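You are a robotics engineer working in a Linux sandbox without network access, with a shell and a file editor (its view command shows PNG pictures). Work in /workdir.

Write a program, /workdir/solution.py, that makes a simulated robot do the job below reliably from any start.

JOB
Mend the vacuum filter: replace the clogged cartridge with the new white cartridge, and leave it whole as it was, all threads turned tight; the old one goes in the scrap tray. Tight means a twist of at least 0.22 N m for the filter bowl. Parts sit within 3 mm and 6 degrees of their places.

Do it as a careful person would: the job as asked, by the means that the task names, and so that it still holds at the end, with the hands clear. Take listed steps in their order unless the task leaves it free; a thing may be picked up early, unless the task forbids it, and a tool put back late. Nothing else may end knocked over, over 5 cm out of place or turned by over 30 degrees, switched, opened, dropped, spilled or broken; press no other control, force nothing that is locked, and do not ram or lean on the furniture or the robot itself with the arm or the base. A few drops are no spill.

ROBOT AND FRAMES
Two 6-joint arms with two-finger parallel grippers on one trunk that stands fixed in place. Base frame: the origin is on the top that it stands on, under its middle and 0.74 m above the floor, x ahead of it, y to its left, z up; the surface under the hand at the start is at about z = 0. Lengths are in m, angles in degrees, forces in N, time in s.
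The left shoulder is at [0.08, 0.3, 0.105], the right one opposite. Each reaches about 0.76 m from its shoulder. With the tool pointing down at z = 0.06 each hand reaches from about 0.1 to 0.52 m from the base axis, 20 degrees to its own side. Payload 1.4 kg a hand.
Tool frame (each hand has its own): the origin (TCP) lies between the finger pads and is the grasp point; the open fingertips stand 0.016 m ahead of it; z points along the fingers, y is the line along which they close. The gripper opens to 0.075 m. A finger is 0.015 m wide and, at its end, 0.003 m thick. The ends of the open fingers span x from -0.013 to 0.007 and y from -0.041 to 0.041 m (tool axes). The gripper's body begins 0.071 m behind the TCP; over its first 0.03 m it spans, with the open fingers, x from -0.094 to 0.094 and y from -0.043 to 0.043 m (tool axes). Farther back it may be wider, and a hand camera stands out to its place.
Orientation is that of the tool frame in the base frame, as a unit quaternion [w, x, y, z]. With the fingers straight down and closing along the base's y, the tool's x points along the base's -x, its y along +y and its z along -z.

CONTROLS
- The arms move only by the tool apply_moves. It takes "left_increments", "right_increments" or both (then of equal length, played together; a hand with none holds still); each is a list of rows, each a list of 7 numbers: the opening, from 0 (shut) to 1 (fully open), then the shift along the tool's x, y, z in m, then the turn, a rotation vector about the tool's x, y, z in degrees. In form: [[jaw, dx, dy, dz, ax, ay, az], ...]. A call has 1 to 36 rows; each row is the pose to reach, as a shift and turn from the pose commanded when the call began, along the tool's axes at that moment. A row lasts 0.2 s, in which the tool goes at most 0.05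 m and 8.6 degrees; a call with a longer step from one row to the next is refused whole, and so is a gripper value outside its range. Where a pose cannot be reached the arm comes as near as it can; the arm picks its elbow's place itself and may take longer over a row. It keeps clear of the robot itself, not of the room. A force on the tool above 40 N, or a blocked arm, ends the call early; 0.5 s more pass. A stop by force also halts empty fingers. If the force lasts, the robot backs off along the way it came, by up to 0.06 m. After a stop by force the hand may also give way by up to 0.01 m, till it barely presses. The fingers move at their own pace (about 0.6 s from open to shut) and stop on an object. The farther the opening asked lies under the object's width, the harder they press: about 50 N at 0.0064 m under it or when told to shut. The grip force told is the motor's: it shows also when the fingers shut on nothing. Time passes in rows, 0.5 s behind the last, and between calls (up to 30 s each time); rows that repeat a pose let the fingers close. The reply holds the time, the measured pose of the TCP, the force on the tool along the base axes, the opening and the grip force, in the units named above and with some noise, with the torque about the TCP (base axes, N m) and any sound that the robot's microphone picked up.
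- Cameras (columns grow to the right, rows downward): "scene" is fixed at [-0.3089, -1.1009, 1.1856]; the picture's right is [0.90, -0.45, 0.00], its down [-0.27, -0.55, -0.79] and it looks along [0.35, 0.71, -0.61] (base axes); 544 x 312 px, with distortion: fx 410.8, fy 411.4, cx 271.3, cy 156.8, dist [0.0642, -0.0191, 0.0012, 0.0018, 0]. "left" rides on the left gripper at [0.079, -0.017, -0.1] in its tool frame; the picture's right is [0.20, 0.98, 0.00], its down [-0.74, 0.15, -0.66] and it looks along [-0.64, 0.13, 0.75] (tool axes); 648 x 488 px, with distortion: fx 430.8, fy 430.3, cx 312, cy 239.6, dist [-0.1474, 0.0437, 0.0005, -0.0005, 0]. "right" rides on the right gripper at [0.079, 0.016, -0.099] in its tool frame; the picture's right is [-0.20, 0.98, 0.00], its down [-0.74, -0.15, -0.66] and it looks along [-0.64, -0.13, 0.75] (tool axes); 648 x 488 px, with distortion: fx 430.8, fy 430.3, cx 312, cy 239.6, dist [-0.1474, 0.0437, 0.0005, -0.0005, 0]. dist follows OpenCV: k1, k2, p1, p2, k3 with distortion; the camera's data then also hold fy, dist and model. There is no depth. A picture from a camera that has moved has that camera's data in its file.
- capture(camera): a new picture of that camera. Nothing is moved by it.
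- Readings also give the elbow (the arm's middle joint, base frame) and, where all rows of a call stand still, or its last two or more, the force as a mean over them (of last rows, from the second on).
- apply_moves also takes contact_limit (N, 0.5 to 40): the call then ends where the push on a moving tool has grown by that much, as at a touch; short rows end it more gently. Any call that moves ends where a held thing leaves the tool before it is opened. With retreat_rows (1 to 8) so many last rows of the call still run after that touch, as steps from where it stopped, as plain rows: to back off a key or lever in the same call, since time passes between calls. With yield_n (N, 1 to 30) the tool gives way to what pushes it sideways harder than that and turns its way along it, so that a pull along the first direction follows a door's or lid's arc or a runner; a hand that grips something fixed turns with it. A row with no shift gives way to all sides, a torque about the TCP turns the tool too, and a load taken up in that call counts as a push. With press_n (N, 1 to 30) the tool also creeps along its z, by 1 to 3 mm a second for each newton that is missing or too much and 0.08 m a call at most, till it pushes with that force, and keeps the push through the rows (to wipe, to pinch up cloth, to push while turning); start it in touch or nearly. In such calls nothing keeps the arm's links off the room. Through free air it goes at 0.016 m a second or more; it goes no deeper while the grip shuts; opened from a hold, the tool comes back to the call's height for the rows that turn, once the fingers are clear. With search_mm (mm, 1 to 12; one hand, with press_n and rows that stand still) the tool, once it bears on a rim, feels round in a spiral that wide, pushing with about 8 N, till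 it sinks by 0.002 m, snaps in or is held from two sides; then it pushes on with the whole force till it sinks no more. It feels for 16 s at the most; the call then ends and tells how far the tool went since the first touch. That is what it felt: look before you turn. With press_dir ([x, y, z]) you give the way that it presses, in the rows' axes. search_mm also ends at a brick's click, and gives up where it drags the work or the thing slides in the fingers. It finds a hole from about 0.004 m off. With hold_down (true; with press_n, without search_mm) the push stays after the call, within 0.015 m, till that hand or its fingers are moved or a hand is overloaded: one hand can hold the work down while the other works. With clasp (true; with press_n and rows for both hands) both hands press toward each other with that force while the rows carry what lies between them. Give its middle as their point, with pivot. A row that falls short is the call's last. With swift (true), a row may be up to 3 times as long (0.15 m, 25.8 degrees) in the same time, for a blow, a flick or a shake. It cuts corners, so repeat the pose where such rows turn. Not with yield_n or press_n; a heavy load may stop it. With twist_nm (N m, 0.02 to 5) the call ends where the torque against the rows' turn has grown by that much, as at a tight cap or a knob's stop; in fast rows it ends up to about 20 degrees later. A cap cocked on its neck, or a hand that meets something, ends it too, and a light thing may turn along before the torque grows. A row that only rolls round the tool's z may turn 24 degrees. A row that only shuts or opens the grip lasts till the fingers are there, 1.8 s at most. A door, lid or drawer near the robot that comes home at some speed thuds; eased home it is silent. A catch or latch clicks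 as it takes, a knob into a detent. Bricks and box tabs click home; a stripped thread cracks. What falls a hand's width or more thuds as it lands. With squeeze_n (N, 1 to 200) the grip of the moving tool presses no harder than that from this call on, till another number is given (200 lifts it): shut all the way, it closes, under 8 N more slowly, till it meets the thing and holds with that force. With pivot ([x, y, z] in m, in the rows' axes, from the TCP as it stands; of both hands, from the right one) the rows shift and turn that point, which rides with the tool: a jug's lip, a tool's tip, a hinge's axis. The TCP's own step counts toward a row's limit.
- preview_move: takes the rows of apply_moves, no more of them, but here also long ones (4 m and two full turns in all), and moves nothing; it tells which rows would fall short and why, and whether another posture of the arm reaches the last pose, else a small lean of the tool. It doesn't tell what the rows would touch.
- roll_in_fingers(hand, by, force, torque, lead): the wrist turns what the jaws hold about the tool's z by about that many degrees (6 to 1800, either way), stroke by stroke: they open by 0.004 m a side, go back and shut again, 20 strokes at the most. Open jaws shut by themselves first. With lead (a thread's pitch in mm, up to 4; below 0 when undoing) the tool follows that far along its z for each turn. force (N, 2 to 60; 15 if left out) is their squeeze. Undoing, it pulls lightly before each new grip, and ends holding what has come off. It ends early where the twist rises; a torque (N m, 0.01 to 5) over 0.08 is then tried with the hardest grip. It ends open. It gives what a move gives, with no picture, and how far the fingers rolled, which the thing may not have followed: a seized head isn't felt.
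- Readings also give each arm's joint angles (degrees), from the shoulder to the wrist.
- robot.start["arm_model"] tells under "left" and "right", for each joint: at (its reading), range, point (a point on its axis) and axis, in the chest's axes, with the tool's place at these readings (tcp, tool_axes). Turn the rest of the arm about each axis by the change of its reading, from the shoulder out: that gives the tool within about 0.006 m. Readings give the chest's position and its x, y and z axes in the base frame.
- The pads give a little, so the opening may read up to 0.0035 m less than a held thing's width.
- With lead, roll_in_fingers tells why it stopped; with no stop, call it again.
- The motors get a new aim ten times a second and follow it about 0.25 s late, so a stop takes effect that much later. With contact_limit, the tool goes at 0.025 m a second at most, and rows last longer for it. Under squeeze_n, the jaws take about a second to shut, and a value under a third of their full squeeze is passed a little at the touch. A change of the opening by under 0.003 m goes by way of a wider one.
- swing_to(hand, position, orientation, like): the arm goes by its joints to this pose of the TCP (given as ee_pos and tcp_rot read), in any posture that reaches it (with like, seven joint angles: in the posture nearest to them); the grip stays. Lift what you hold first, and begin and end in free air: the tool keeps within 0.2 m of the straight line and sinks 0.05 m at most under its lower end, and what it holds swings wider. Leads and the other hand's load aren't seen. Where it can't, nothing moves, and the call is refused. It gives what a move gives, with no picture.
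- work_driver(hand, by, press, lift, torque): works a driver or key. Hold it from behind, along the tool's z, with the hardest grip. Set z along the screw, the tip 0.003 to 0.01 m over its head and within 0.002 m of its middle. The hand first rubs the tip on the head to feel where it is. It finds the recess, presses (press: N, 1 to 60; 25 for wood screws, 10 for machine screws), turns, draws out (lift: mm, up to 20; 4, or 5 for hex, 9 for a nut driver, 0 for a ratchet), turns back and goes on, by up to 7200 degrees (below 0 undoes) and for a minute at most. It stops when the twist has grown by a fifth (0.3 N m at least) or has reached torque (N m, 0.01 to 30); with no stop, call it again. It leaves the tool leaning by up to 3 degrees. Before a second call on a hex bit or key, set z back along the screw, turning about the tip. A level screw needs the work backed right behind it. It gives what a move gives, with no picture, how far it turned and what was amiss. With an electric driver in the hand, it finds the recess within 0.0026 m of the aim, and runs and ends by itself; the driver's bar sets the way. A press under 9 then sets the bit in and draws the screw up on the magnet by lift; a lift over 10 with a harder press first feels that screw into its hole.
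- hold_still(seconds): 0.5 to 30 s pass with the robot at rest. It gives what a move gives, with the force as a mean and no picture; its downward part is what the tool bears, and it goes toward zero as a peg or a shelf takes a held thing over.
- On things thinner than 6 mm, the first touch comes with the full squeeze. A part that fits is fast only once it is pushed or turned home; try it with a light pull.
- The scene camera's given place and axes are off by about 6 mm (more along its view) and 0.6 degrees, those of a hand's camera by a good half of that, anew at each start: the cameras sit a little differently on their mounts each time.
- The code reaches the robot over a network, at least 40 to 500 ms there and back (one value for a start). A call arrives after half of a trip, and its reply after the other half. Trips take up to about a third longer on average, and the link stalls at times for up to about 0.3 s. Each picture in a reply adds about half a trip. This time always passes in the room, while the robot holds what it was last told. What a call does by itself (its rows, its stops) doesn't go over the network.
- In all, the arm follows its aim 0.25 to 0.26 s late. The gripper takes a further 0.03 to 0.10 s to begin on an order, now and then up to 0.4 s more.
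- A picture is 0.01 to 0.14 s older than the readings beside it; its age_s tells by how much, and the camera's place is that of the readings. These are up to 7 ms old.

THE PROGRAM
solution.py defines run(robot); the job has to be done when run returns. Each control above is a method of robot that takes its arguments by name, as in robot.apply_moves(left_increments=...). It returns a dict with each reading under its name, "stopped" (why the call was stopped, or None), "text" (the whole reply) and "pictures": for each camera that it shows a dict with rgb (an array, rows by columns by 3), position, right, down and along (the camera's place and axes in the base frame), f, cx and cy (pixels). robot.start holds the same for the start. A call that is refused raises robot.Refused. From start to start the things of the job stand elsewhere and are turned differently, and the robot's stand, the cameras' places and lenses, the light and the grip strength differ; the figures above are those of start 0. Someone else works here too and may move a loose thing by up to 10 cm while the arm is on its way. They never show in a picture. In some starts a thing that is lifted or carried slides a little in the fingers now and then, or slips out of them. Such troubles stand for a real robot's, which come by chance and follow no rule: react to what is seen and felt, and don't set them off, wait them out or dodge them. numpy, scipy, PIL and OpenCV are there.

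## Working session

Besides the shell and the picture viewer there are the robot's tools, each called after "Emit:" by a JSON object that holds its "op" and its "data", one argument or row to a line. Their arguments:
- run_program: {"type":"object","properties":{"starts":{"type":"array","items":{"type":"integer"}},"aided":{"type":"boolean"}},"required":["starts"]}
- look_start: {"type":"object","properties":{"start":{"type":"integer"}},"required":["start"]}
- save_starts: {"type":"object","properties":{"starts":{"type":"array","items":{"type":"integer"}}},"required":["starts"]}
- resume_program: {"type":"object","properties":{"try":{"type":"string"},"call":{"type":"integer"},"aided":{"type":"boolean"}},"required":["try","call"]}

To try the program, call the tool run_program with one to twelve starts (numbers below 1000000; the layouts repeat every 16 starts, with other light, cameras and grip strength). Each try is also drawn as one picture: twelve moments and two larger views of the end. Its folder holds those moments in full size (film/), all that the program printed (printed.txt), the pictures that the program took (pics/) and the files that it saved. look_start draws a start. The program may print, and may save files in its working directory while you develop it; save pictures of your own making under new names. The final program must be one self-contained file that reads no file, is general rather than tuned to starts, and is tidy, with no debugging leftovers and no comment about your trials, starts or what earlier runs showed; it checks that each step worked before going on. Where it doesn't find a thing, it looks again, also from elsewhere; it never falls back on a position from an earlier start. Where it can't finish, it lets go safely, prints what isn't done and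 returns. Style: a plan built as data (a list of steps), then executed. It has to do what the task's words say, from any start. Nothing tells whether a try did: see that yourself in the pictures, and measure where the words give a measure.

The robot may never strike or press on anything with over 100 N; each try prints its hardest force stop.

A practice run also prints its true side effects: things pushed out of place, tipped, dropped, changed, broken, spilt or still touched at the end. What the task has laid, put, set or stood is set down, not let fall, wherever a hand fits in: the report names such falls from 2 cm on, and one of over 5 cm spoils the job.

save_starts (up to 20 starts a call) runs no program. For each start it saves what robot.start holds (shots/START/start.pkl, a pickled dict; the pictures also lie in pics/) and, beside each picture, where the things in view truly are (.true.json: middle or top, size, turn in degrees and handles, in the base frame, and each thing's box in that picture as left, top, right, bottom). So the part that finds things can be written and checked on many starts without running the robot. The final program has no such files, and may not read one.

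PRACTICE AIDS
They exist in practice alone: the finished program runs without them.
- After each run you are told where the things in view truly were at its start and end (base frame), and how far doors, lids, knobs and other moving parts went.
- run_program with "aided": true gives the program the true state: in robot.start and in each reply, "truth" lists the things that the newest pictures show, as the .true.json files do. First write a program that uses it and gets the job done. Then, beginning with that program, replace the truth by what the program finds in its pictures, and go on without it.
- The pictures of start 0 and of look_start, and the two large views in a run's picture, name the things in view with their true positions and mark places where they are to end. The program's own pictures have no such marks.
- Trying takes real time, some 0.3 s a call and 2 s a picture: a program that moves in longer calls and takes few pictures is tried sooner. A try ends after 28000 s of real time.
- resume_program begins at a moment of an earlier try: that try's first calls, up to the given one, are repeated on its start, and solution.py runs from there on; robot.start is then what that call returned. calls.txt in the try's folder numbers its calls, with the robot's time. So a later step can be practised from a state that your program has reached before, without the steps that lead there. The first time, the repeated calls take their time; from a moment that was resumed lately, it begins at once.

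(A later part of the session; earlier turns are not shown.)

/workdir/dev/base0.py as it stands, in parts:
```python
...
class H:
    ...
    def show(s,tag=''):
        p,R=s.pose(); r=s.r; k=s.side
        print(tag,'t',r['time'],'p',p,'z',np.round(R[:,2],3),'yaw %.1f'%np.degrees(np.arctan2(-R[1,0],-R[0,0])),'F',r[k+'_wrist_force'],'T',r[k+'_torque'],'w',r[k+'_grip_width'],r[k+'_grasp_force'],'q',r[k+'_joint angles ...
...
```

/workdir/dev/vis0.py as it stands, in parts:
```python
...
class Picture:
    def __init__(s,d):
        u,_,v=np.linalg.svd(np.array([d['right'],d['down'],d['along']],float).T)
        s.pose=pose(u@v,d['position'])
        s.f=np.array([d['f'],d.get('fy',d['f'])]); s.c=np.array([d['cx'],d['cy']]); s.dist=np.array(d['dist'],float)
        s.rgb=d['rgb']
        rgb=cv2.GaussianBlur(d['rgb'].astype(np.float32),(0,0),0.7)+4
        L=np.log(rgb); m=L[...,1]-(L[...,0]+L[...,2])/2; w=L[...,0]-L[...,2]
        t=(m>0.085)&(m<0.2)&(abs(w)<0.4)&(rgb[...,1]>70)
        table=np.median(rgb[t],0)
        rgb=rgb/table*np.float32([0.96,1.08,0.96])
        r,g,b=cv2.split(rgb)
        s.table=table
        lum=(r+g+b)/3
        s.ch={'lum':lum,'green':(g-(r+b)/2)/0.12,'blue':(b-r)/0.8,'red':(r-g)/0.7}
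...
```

View /workdir/pics/z1.png

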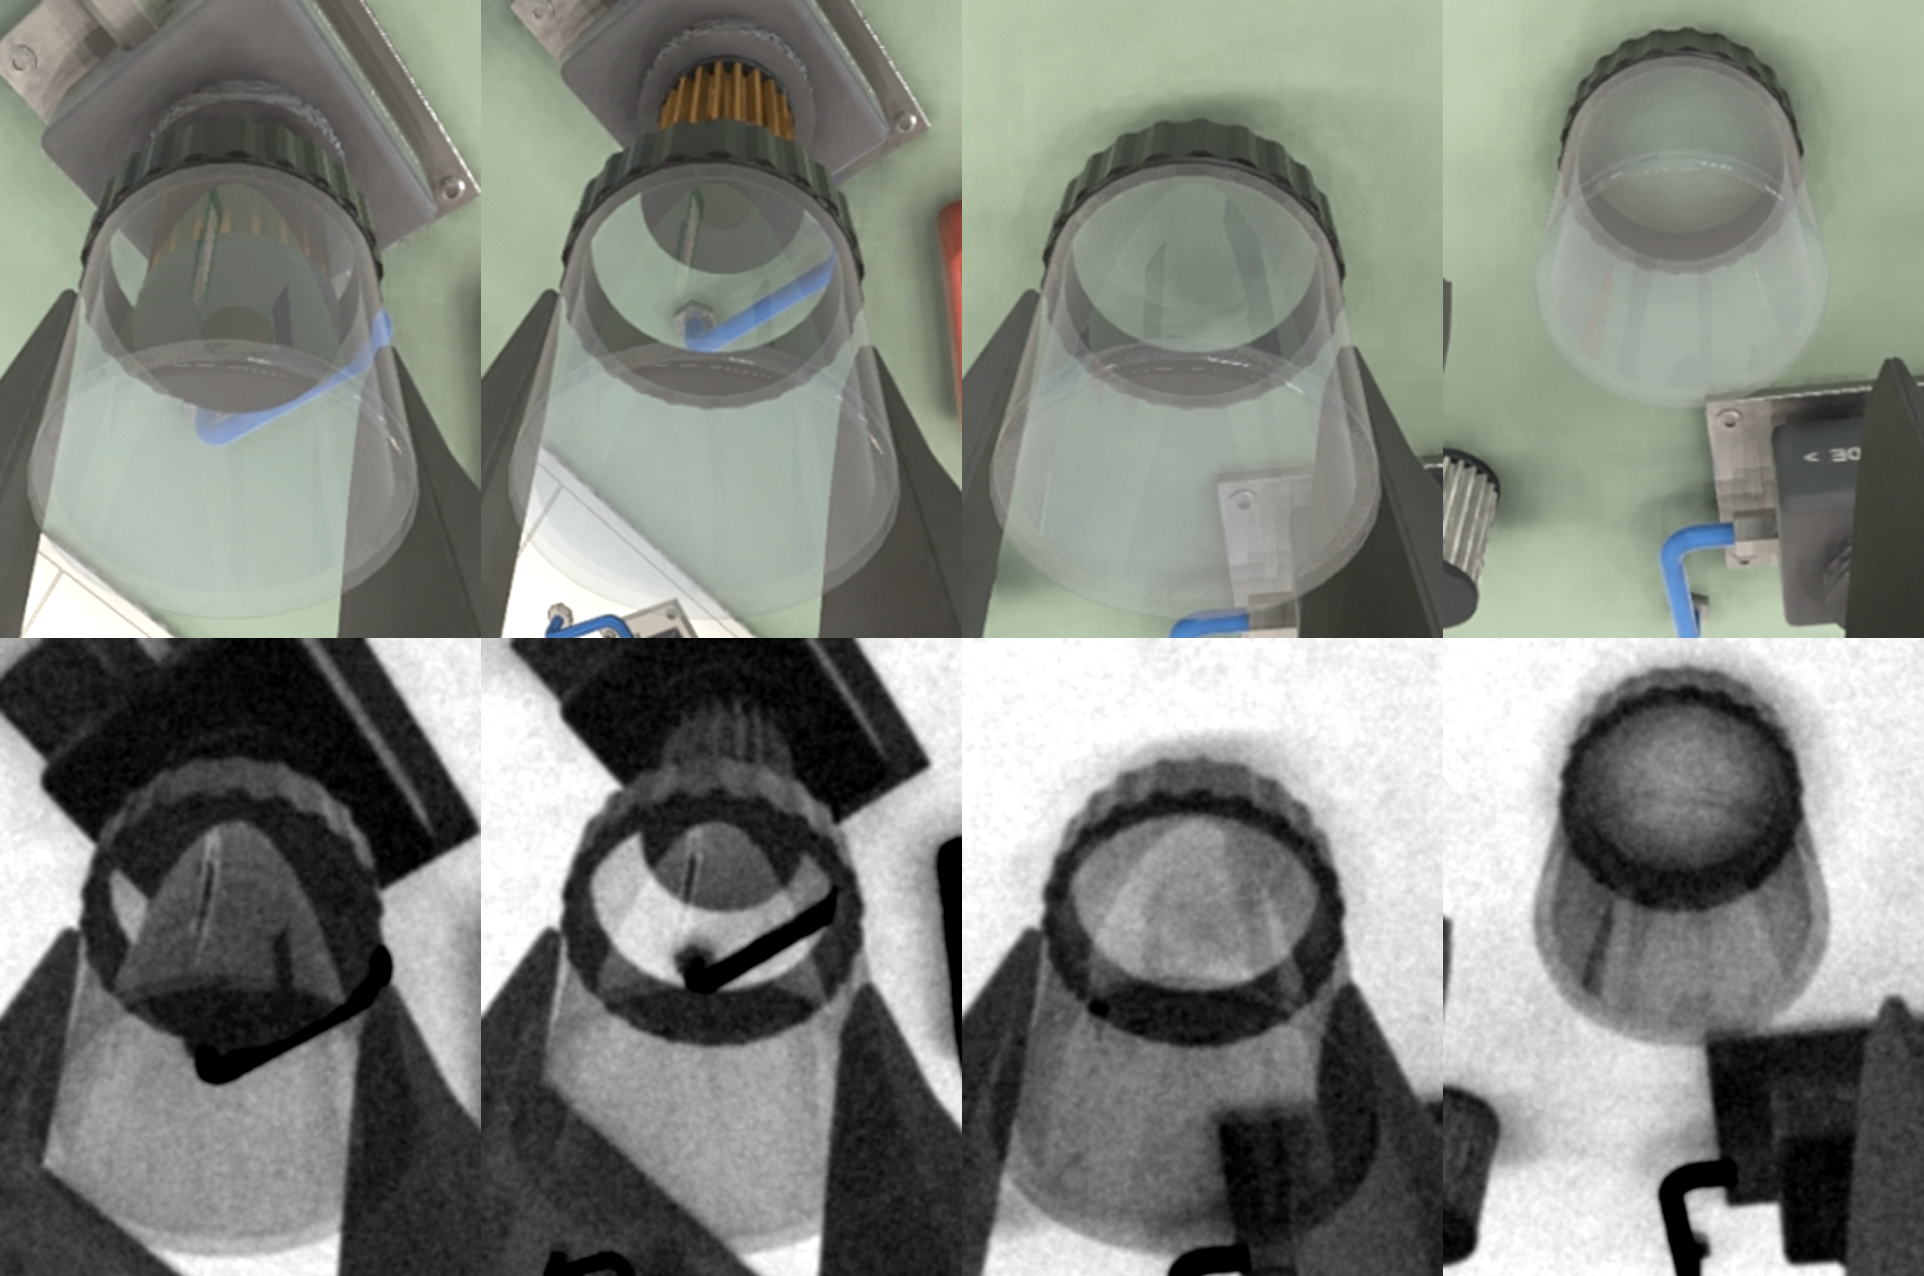

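```bash
cd /workdir; mkdir -p src; cat > src/00_head.py <<'E'
"""Mend the vacuum filter: bowl off, clogged cartridge into the scrap tray, white cartridge on, bowl back and tight.

Lengths are in metres and angles in radians unless a name says otherwise. A pose is a 4 x 4 matrix. The arm's
readings are some degrees and millimetres off, so every grasp and every fit is guided by the hand's camera, in whose
pictures the outlines of the parts are matched to models of their shape.
"""
from collections import namedtuple

import cv2
import numpy as np
from numpy.linalg import inv, norm
from scipy.spatial.transform import Rotation

DEG = np.pi / 180
UP = np.array([0.0, 0.0, 1.0])
DOWN = np.diag([-1.0, 1.0, -1.0])


class Trouble(Exception):
    """A step did not work out; it may be tried again."""


# ------------------------------------------------------------------------------------------------------- geometry

def turn(vector):
    return Rotation.from_rotvec(vector).as_matrix()


def turn_of(matrix):
    return Rotation.from_matrix(matrix[:3, :3]).as_rotvec()


def pose(rotation=np.eye(3), position=(0.0, 0.0, 0.0)):
    result = np.eye(4)
    result[:3, :3], result[:3, 3] = rotation, position
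    return result


def carried(frame, points):
    return np.asarray(points) @ frame[:3, :3].T + frame[:3, 3]


def unit(vector):
    return vector / max(norm(vector), 1e-12)


def swing(source, target):
    """The shortest turn, as a vector, that takes one direction into another."""
    axis = np.cross(source, target)
    return unit(axis) * np.arctan2(norm(axis), np.dot(source, target))


def tilt_of(frame):
    return norm(swing(frame[:3, 2], UP))


def wrapped(angle):
    return (angle + np.pi) % (2 * np.pi) - np.pi


def circle(radius, z, count=48):
    angles = np.arange(count) * 2 * np.pi / count
    return np.c_[radius * np.cos(angles), radius * np.sin(angles), np.full(count, z)]


def cylinder(radius, low, high, count=48):
    return np.vstack([circle(radius, low, count), circle(radius, high, count)])


def tube(start, end, radius):
    along = np.subtract(end, start)
    return cylinder(radius, 0, norm(along), 20) @ turn(swing(UP, unit(along + 1e-9))).T + start


def rounded(half_x, half_y, corner):
    """A box's corners, each replaced by the given points."""
    return np.vstack([corner + [i * half_x, j * half_y, 0] for i in (-1, 1) for j in (-1, 1)])


E
cat > src/10_shapes.py <<'E'
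# --------------------------------------------------------------------------------------------------------- shapes

# A part is convex. Its outline is sought by cues: (colour channel, the step in it from inside to outside).
# `seen` tells where: "clear" of the shape's other parts, "all" round, or on the "near" side of a disc.
Part = namedtuple("Part", "corners cues seen", defaults=((), "clear"))
# Probes are points that show a certain colour class wherever the shape is seen from.
Shape = namedtuple("Shape", "parts probes radius height")

ON_BENCH = (("green", 0.2),)
DARK = (("light", 0.05),)

SEAT_Z = 0.052
SPIGOT_Z = 0.072
BOWL_Z = 0.040
TRAY_FLOOR_Z = 0.004
PITCH = 0.002


def head_shape():
    """The filter's head: plate, block, boss and the two hoses, which run along its x."""
    dome = np.vstack([circle(0.0045 * np.cos(a), 0.036 + 0.0045 * np.sin(a), 16) for a in np.linspace(0, 1.5, 5)])
    parts = [Part(rounded(0.0418, 0.0548, np.array([[0, 0, 0.0045]])), ON_BENCH),
             Part(rounded(0.0287, 0.0314, np.vstack([dome, circle(0.0045, 0.005, 16)])), ON_BENCH),
             Part(cylinder(0.024, BOWL_Z, SEAT_Z)), Part(cylinder(0.007, SEAT_Z, SPIGOT_Z, 12))]
    hose, sine, cosine = [], np.sin(np.linspace(0, np.pi / 2, 4)), np.cos(np.linspace(0, np.pi / 2, 4))
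    for side in (-1, 1):
        path = np.vstack([[0, 0.049, 0.0226],
                          np.c_[0.0102 * (1 - cosine), 0.0617 + 0.0102 * sine, np.full(4, 0.0226)],
                          np.c_[0.0603 + 0.0102 * sine, np.full(4, 0.0719), 0.0124 + 0.0102 * cosine],
                          [0.0705, 0.0719, 0.005]]) * [1, side, 1]
        parts += [Part(tube(a, b, 0.00363), (("blue", -0.2),)) for a, b in zip(path, path[1:])]
        parts += [Part(tube([0, side * 0.036, 0.0226], [0, side * 0.05, 0.0226], 0.009)),
                  Part(cylinder(0.008, 0, 0.005, 12) + [0.0705, side * 0.0719, 0])]
        hose += list(np.linspace(path[3], path[6], 7))
    block = np.vstack([rounded(0.025, 0.028, np.array([[0, 0, 0.012], [0, 0, 0.035]])), circle(0.015, 0.02, 6)])
    return Shape(parts, [("blue", np.array(hose)), ("grey", block), ("bench", circle(0.092, 0.0, 14))], 0.1, SPIGOT_Z)


def cartridge_shape(colour):
    radius, height = 0.0179, 0.048
    parts = [Part(cylinder(radius, 0.0005, 0.003), DARK), Part(cylinder(radius, height - 0.003, height), DARK, "all"),
             Part(cylinder(radius - 0.001, 0.003, height - 0.003), ON_BENCH)]
    around = np.vstack([circle(0.026, z, 10) for z in (0.0, height)])
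    body = np.vstack([circle(0.01, z, 4) for z in (0.008, 0.016, 0.024)])
    return Shape(parts, [("dark", circle(0.012, height, 8)), (colour, body), ("bench", around)], radius, height)


def bowl_shape():
    radius, height = 0.0265, 0.068
    parts = [Part(cylinder(radius, 0.0005, 0.012), DARK, "all"),
             Part(circle(0.025, 0.012), (("light", -0.04),), "near"),
             Part(circle(0.025, height), (("light", -0.02),), "near"),
             Part(cylinder(0.025, 0.012, height), (("green", 0.1), ("light", -0.04)))]
    around = np.vstack([circle(0.036, z, 10) for z in (0.0, height)])
    probes = [("dark", circle(0.025, 0.006, 12)), ("haze", circle(0.015, height, 8)), ("bench", around)]
    return Shape(parts, probes, radius, height)


def tray_shape():
    corner = np.vstack([circle(0.0082, z, 24) for z in (0.003, 0.0342)])
    floor = np.vstack([rounded(w, w, np.array([[0, 0, 0.02]])) for w in (0.015, 0.035, 0.047)])
    return Shape([Part(rounded(0.0465, 0.0465, corner), (("red", -0.15),))],
                 [("red", floor), ("bench", circle(0.088, 0.018, 12))], 0.075, 0.035)


def finger_parts(opening):
    """The two fingers in the tool frame."""
    tip = np.array([[0.007, 0, 0.016], [0.007, 0.002, 0.016], [-0.008, 0, 0.016], [-0.008, 0.002, 0.016]])
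    knee = np.array([[0.007, 0, -0.010], [0.007, 0.008, -0.010], [-0.022, 0, -0.010]])
    root = np.array([[0.007, 0, -0.05], [0.007, 0.021, -0.05], [-0.044, 0, -0.05]])
    return [Part((np.vstack(corners) + [0, opening / 2, 0]) * [1, side, 1], DARK)
            for side in (-1, 1) for corners in ((tip, knee), (knee, root))]


HEAD, BOWL, TRAY = head_shape(), bowl_shape(), tray_shape()
WHITE, CLOGGED = cartridge_shape("pale"), cartridge_shape("brown")


E
cat > src/20_vision.py <<'E'
# --------------------------------------------------------------------------------------------------------- vision

Match = namedtuple("Match", "pose share count")


def ramp(values, low, high):
    return np.clip((values - low) / (high - low), 0, 1).astype(np.float32)


def camera_pose(shot):
    left, _, right = np.linalg.svd(np.array([shot["right"], shot["down"], shot["along"]], float).T)
    return pose(left @ right, shot["position"])


class Picture:
    """A picture, its colours weighed against the green of the bench, and where its camera is taken to be."""

    def __init__(self, shot, camera):
        self.camera = camera
        self.focus = np.array([shot["f"], shot.get("fy", shot["f"])], float)
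        self.middle = np.array([shot["cx"], shot["cy"]], float)
        self.distortion = np.array(shot.get("dist", np.zeros(5)), float)
        rgb = cv2.GaussianBlur(np.asarray(shot["rgb"], np.float32), (0, 0), 0.7) + 4
        red, green, blue = cv2.split(np.log(cv2.GaussianBlur(rgb, (0, 0), 0.8)))
        hue, warmth = green - (red + blue) / 2, red - blue
        bench = (hue > 0.08) & (hue < 0.3) & (abs(warmth) < 0.4) & (rgb[..., 1] > 60)
        if bench.sum() < 200:
            raise Trouble("the bench is not in the picture")
        hue, warmth = hue / np.median(hue[bench]), warmth - np.median(warmth[bench])
        red, green, blue = cv2.split(rgb / np.median(rgb[bench], axis=0) * np.float32([0.96, 1.08, 0.96]))
        light = (red + green + blue) / 3
        plain = ramp(abs(warmth), 0.45, 0.25)
        grey = plain * ramp(hue, 0.65, 0.4) * ramp(hue, -1.5, -0.8)
        near = np.ones((5, 5), np.uint8)
        self.maps = {"light": light, "green": (green - (red + blue) / 2) / 0.12,
                     "blue": (blue - red) / 0.8, "red": (red - green) / 0.7}
        self.classes = {"bench": plain * ramp(hue, 0.6, 0.8) * ramp(light, 0.3, 0.45),
                        "grey": grey,
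                        "haze": plain * ramp(hue, 0.85, 0.7) * ramp(light, 0.55, 0.7),
                        "dark": plain * ramp(light, 0.75, 0.55),
                        "pale": cv2.dilate(grey * ramp(light, 0.6, 0.85), near),
                        "blue": cv2.dilate(ramp(warmth, -0.4, -0.7), near),
                        "red": ramp(warmth, 0.4, 0.7) * ramp(hue, -0.8, -1.6),
                        "brown": cv2.dilate(ramp(warmth, 0.4, 0.7) * ramp(hue, -0.5, 0.2), near)}
        self.hidden = np.zeros_like(light)

    def project(self, points):
        """Pixels of points that are given in the camera's frame."""
        flat = points[..., :2] / np.maximum(points[..., 2:], 1e-3)
        x, y = flat[..., :1], flat[..., 1:]
        k1, k2, p1, p2, k3 = self.distortion
        r2 = np.minimum(x * x + y * y, 1.5)
        skew = np.concatenate([2 * p1 * x * y + p2 * 2 * x * x + p2 * r2, 2 * p2 * x * y + p1 * 2 * y * y + p1 * r2], -1)
        return (flat * (1 + r2 * (k1 + r2 * (k2 + r2 * k3))) + np.clip(skew, -0.1, 0.1)) * self.focus + self.middle

    def pixels(self, points):
        return self.project(carried(inv(self.camera), points))

    @staticmethod
    def read(image, pixels):
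        """The image's values at these pixels, NaN outside it."""
        flat = np.clip(pixels, -1e4, 1e4).reshape(-1, 2).astype(np.float32)
        rows = np.resize(flat, (len(flat) // 1000 + 1, 1000, 2))
        values = cv2.remap(image, rows, None, cv2.INTER_LINEAR, borderMode=cv2.BORDER_CONSTANT, borderValue=np.nan)
        return values.ravel()[:len(flat)].reshape(pixels.shape[:-1])

    def share(self, colour, points):
        """How much of a colour class shows at these points (base frame); NaN where they are out of sight."""
        pixels = self.pixels(points)
        return np.where(self.read(self.hidden, pixels) < 0.5, self.read(self.classes[colour], pixels), np.nan)

    def outline(self, view, corners):
        """Points along a convex part's outline, their pixels and the outward normals there."""
        inside = carried(view, corners)
        flat = inside[:, :2] / np.maximum(inside[:, 2:], 1e-3) * self.focus
        hull = cv2.convexHull(flat.astype(np.float32), returnPoints=False)[:, 0]
        hull = np.r_[hull, hull[0]]
        length = np.r_[0, np.cumsum(norm(np.diff(flat[hull], axis=0), axis=1))]
        count = int(np.clip(length[-1] / 4, 16, 300))
        at = (np.arange(count) + 0.5) * length[-1] / count
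        points = np.column_stack([np.interp(at, length, column) for column in corners[hull].T])
        pixels = self.project(carried(view, points))
        along = np.roll(pixels, -1, axis=0) - np.roll(pixels, 1, axis=0)
        return points, pixels, along[:, ::-1] * [1, -1] / np.maximum(norm(along, axis=1, keepdims=True), 1e-9)

    def cover(self, view, parts, margin=0):
        """A mask of where the parts show."""
        mask = np.zeros(self.hidden.shape, np.uint8)
        for part in parts:
            pixels = np.clip(self.outline(view, part.corners)[1], -3000, 3000)
            cv2.fillPoly(mask, [np.round(pixels * 8).astype(np.int32)], 1, shift=3)
        return cv2.dilate(mask, np.ones((2 * margin + 1,) * 2, np.uint8)).astype(np.float32)

    def nearest_edges(self, pixels, normals, cues, reach):
        """How far out along each normal the cues' edge lies; NaN where there is none."""
        at = np.arange(-reach - 1.5, reach + 1.6, 0.5)
        sideways = normals[:, ::-1] * [1.2, -1.2]
        grid = (pixels[:, None] + normals[:, None] * at[:, None])[None] + np.array([-1, 0, 1])[:, None, None, None] \
            * sideways[None, :, None]
        strength = 0
        for channel, step in cues:
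            profile = self.read(self.maps[channel], grid).mean(axis=0)
            strength = np.maximum(strength, np.nan_to_num(profile[:, 4:] - profile[:, :-4]) / step)
        at, before, peak, after = at[3:-3], strength[:, :-2], strength[:, 1:-1], strength[:, 2:]
        merit = np.sqrt(peak) * (peak > 1) * (peak >= before) * (peak >= after) / (1 + (at / reach) ** 2)
        best = np.arange(len(pixels)), merit.argmax(axis=1)
        shift = 0.25 * (before[best] - after[best]) / np.minimum(before[best] - 2 * peak[best] + after[best], -1e-6)
        return np.where(merit[best] > 0, at[best[1]] + shift, np.nan)

    def edge_points(self, view, parts, reach, masked):
        """Outline points that should be in sight, with their pixels, normals and distances to the picture's edges."""
        cover = self.cover(view, parts)
        rows = []
        for part in (part for part in parts if part.cues):
            points, pixels, normals = self.outline(view, part.corners)
            keep = self.read(self.hidden * masked, pixels + 3 * normals) + self.read(self.hidden * masked, pixels) < 0.1
            if part.seen == "clear":
                keep &= self.read(cover, pixels + 2 * normals) + self.read(cover, pixels + 4 * normals) < 0.4
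            elif part.seen == "near":
                keep &= ((self.project(carried(view, points - 0.002 * UP)) - pixels) * normals).sum(axis=1) > 0.3
            points, pixels, normals = points[keep], pixels[keep], normals[keep]
            rows.append((points, pixels, normals, self.nearest_edges(pixels, normals, part.cues, reach)))
        return [np.concatenate(column) for column in zip(*rows)]

    def fit(self, parts, guess, doubt, reach=12, masked=True):
        """Move a shape from its guessed pose (base frame) till its outline lies on the picture's edges.

        `doubt` holds how far the guess may be off: three shifts and three turns, along the shape's own axes.
        """
        start, change = inv(self.camera) @ guess, np.zeros(6)

        def view_at(values):
            return start @ pose(turn(values[3:]), values[:3])

        for reach in np.maximum(reach * np.array([1, 0.8, 0.55, 0.35, 0.25, 0.15, 0.1, 0.1]), 2.5).round():
            points, pixels, normals, offsets = self.edge_points(view_at(change), parts, reach, masked)
            found = np.isfinite(offsets)
            if found.sum() < 12:
                return Match(guess, 0.0, 0)
            points, normals, edges = points[found], normals[found], (pixels + normals * offsets[:, None])[found]

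            def misses(values):
                return ((self.project(carried(view_at(values), points)) - edges) * normals).sum(axis=1)

            for scale in (0.5 * reach, 0.3 * reach, 0.2 * reach):
                miss = misses(change)
                slopes = np.column_stack([(misses(change + step) - miss) / 1e-5 for step in np.eye(6) * 1e-5])
                weights = 1 / (1 + (miss / scale) ** 2) / (3 * scale) ** 2
                change -= np.linalg.solve(slopes.T * weights @ slopes + np.diag(1 / np.square(doubt)),
                                          slopes.T * weights @ miss + change / np.square(doubt))
        good = int((abs(misses(change)) < 1.2).sum())
        return Match(self.camera @ view_at(change), good / len(found), good)

    def likeness(self, shape, frames, places):
        """How well the colours at a shape's probes agree with it, for one pose shifted to each of many places."""
        score = 1.0
        for colour, probes in shape.probes:
            shown = self.share(colour, places[:, None] + carried(frames, probes))
            score = score * (0.05 + np.nansum(shown, axis=1) / (0.5 * len(probes) + 0.5 * np.isfinite(shown).sum(axis=1)))
        return score ** (1 / len(shape.probes))

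    def candidates(self, shape, attitudes, near=None, within=1.0, most=4):
        """The likeliest poses of a shape that rests on the bench in one of the given attitudes."""
        x, y = np.meshgrid(np.arange(0.0, 0.62, 0.004), np.arange(-0.6, 0.7, 0.004))
        places = np.c_[x.ravel(), y.ravel(), np.zeros(x.size)]
        if near is not None:
            places = places[norm(places[:, :2] - near[:2], axis=1) < within]
        places = places[self.share("bench", places + UP * min(shape.radius, 0.02)) < 0.7]
        if not len(places):
            return []
        scores = np.array([self.likeness(shape, attitude, places) for attitude in attitudes])
        found = []
        while len(found) < most and scores.max() > 0.3:
            which, where = np.unravel_index(scores.argmax(), scores.shape)
            found.append(pose(position=places[where]) @ attitudes[which])
            scores[:, norm(places - places[where], axis=1) < 0.02] = 0
        return found


E
cat > dev/lib.py <<'E'
import glob,json,sys,pickle,os,time,warnings
for _f in sorted(glob.glob('/workdir/src/[0-2]*.py')): exec(compile(open(_f).read(),_f,'exec'))
np.set_printoptions(precision=2,suppress=True,linewidth=200)
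def shot(f):
    d=json.load(open(f.replace('.png','.json'))); d['rgb']=cv2.imread(f)[...,::-1].copy(); return d
def load(f):
    d=shot(f); p=Picture(d,camera_pose(d)); p.rgb=d['rgb']; return p
def nominal(side):
    s=1 if side=='left' else -1
    al=unit(np.array([-0.6433,0.1333*s,0.7539])); rt=unit(np.array([0.2029*s,0.9792,0])); rt=unit(rt-al*(rt@al))
    return pose(np.array([rt,np.cross(al,rt),al]).T,[0.079,-0.0164*s,-0.0998])
def draw(p,items,k=2,reach=3):
    im=cv2.resize(p.rgb[...,::-1],None,fx=k,fy=k,interpolation=cv2.INTER_CUBIC)
    for parts,T,masked in items:
        P,uv,n,d=p.edge_points(inv(p.camera)@T,parts,reach,masked)
        for q,v in zip(uv,d): cv2.circle(im,tuple(np.round(q*k+(k-1)/2).astype(int)),max(1,int(k*.8)),(255,0,255) if np.isnan(v) else (0,255,255) if abs(v)<.7 else (0,0,255) if v>0 else (255,0,0),-1)
    return im
E
cat > dev/fing.py <<'E'
exec(open('dev/lib.py').read())
from scipy.optimize import least_squares
# finger shape from start pictures
def parts_of(x,opening):
    zt,ot,xb,zk,ok,xk,orr,xr=x/1000
    tip=np.array([[0.007,0,zt],[0.007,ot,zt],[xb,0,zt],[xb,ot,zt]]); knee=np.array([[0.007,0,zk],[0.007,ok,zk],[xk,0,zk]]); root=np.array([[0.007,0,-0.05],[0.007,orr,-0.05],[xr,0,-0.05]])
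    base=root*[1,1.3,1]+[0,0,-0.03]
    return [Part((np.vstack(c)+[0,opening/2,0])*[1,s,1],DARK if c[1] is not base else ()) for s in(-1,1) for c in((tip,knee),(knee,root),(root,base))]
x=np.array([16,2,-8,-10,8,-22,21,-44.])
pics=[]
for s in range(16):
    for side in('left','right'):
        try: p=load(f'shots/{s}/pics/000_{side}.png')
        except Trouble as e: print(s,side,e); continue
        p.camera=nominal(side); pics.append((s,side,p))
Ts=[np.eye(4) for _ in pics]
def allfit(x,reach):
    out=[]
    for k,(s,side,p) in enumerate(pics):
        m=p.fit(parts_of(x,0.075),Ts[k],[.004]*3+[0.6*DEG]*3,reach); out.append(m)
    return out
ms=allfit(x,25); Ts=[m.pose for m in ms]
for it in range(6):
    good=[k for k,m in enumerate(ms) if m.share>0.35]
    rows=[];Jx=[]
    P0=parts_of(x,0.075)
    H=np.zeros((8,8));g=np.zeros(8)
    for k in good:
        p=pics[k][2]; view=inv(p.camera)@Ts[k]
        P,uv,n,d=p.edge_points(view,P0,4,True); ok=np.isfinite(d); P,uv,n,d=P[ok],uv[ok],n[ok],d[ok]
        # numeric shape derivative through interpolation of vertex motion
        def contour(x):
            return np.vstack([p.outline(view,np.repeat(q.corners,1,0))[1] for q in parts_of(x,0.075)])
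        def sd(x):
            best=np.full(len(uv),-1e9)
            for q in parts_of(x,0.075):
                V=q.corners; V=(V[:,None,None]*np.linspace(0,1,25)[:,None]+V[None,:,None]*np.linspace(1,0,25)[:,None]).reshape(-1,3)
                c=cv2.convexHull((carried(view,V)[:,:2]/carried(view,V)[:,2:]*430).astype(np.float32))
                e=carried(view,P); e=e[:,:2]/e[:,2:]*430
                best=np.maximum(best,[cv2.pointPolygonTest(c,(float(a),float(b)),True) for a,b in e])
            return best
        s0=sd(x); Jx=np.column_stack([(sd(x+0.1*e)-s0)/0.1 for e in np.eye(8)])
        Jp=np.column_stack([((p.project(carried(view@pose(turn(e[3:]),e[:3]),P))-uv)*n).sum(1)/1e-5 for e in np.eye(6)*1e-5])
        w=1/(1+(d/0.7)**2); pri=np.diag(1/np.square([.003]*3+[0.4*DEG]*3))*4
        A=inv(Jp.T*w@Jp+pri); cur=np.r_[Ts[k][:3,3],turn_of(Ts[k])]
        H+=Jx.T*w@Jx-(Jx.T*w@Jp)@A@(Jp.T*w@Jx); g+=Jx.T*w@d-(Jx.T*w@Jp)@A@(Jp.T*w@d-pri@cur)
    x=x+np.linalg.solve(H+np.eye(8)*0.5,g)
    ms=[p.fit(parts_of(x,0.075),np.eye(4),[.004]*3+[0.6*DEG]*3,25) for _,_,p in pics]; Ts=[m.pose for m in ms]
    print(x,np.mean([m.share for m in ms]))
for (s,side,p),m in zip(pics,ms): print(s,side,m.pose[:3,3]*1000,turn_of(m.pose)/DEG,round(m.share,2),m.count)
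cv2.imwrite('pics/z1.png',np.vstack([np.hstack([draw(pics[k][2],[(parts_of(x,0.075),Ts[k],True)],1.3)[120:] for k in r]) for r in((0,1),(6,8))]))
E
time python3 dev/fing.py
```

```text
[ 15.3    2.08  -7.29 -10.62   7.12 -24.08  21.7  -44.11] 0.6119562829600613
[ 15.15   2.21  -6.83 -11.35   6.94 -25.4   22.53 -43.12] 0.7131200837590488
[ 15.06   2.22  -6.61 -11.84   6.96 -26.16  22.69 -42.86] 0.7257924047495792
[ 15.07   2.16  -6.45 -12.17   6.98 -26.69  22.66 -42.93] 0.7284418199534008
[ 15.09   2.07  -6.36 -12.45   6.97 -27.08  22.56 -43.17] 0.7298669876080901
[ 15.1    1.98  -6.32 -12.66   6.94 -27.36  22.45 -43.42] 0.7307525942976159
0 left [-3.98 -0.84 -1.22] [ 0.22 -0.38  0.39] 0.78 212
0 right [-1.2   1.45 -3.69] [ 0.15 -0.5  -0.33] 0.74 212
1 left [-1.52  0.58  1.43] [-0.16 -0.26  0.54] 0.86 231
1 right [-1.15 -1.12 -0.87] [ 0.15 -0.15 -0.07] 0.59 161
2 left [ 6.19 -1.97 -7.1 ] [ 0.12 -0.06  0.2 ] 0.85 252
2 right [-5.17  0.16  4.73] [-0.37  0.11  0.05] 0.65 167
3 left [ 2.66 -3.75 -1.05] [0.44 0.11 0.27] 0.77 214
3 right [ 0.87  0.96 -4.49] [ 0.15 -0.26 -0.15] 0.61 175
4 left [-3.68 -1.57  4.43] [ 0.07 -0.33  0.29] 0.78 202
4 right [-2.18 -0.82 -0.09] [-0.18  0.13 -0.57] 0.67 184
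5 left [-4.88 -2.16  5.1 ] [-0.06  0.2   0.13] 0.79 203
5 right [-0.19 -1.27 -3.21] [ 0.03 -0.15 -0.37] 0.65 182
6 left [ 2.3   2.53 -1.33] [0.19 0.04 0.35] 0.77 214
6 right [-1.47  1.18  1.27] [-0.31 -0.32  0.06] 0.65 176
7 left [-4.47 -1.93  2.27] [ 0.37 -0.08  0.11] 0.82 215
7 right [ 3.85  1.05 -2.14] [-0.42  0.12  0.04] 0.79 226
8 left [-1.16  0.02  3.56] [ 0.04 -0.25  0.43] 0.82 216
8 right [ 0.76 -0.66 -2.23] [-0.05 -0.07 -0.25] 0.61 174
9 left [-3.57 -0.39  0.9 ] [ 0.04 -0.28  0.24] 0.73 197
9 right [-1.01 -1.84 -0.42] [ 0.05 -0.01 -0.44] 0.61 166
10 left [-2.37  0.68  2.89] [ 0.3  -0.06  0.47] 0.81 213
10 right [-3.42  0.57  3.75] [-0.03 -0.02 -0.32] 0.7 183
11 left [ 3.98 -2.64 -6.82] [ 0.22 -0.05  0.13] 0.85 251
11 right [ 3.92 -0.15 -6.16] [-0.03  0.01 -0.23] 0.74 219
12 left [-0.1  -0.64 -1.51] [ 0.2  -0.01  0.26] 0.86 241
12 right [-0.35  0.4   0.6 ] [ 0.15 -0.14 -0.25] 0.61 166
13 left [ 1.79  1.99 -0.89] [ 0.24 -0.24  0.4 ] 0.81 226
13 right [3.33 0.67 2.79] [-0.34  0.46 -0.21] 0.63 171
14 left [-2.1   0.54  2.1 ] [-0.05 -0.28  0.47] 0.87 231
14 right [ 2.75 -1.74 -5.17] [ 0.2  -0.25 -0.11] 0.55 159
15 left [-5.24  2.09  3.18] [ 0.13 -0.17  0.49] 0.78 203
15 right [-2.14 -0.4   3.76] [ 0.12 -0.2  -0.29] 0.62 162
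real	0m14.805s
user	0m14.123s
sys	0m0.730s
```

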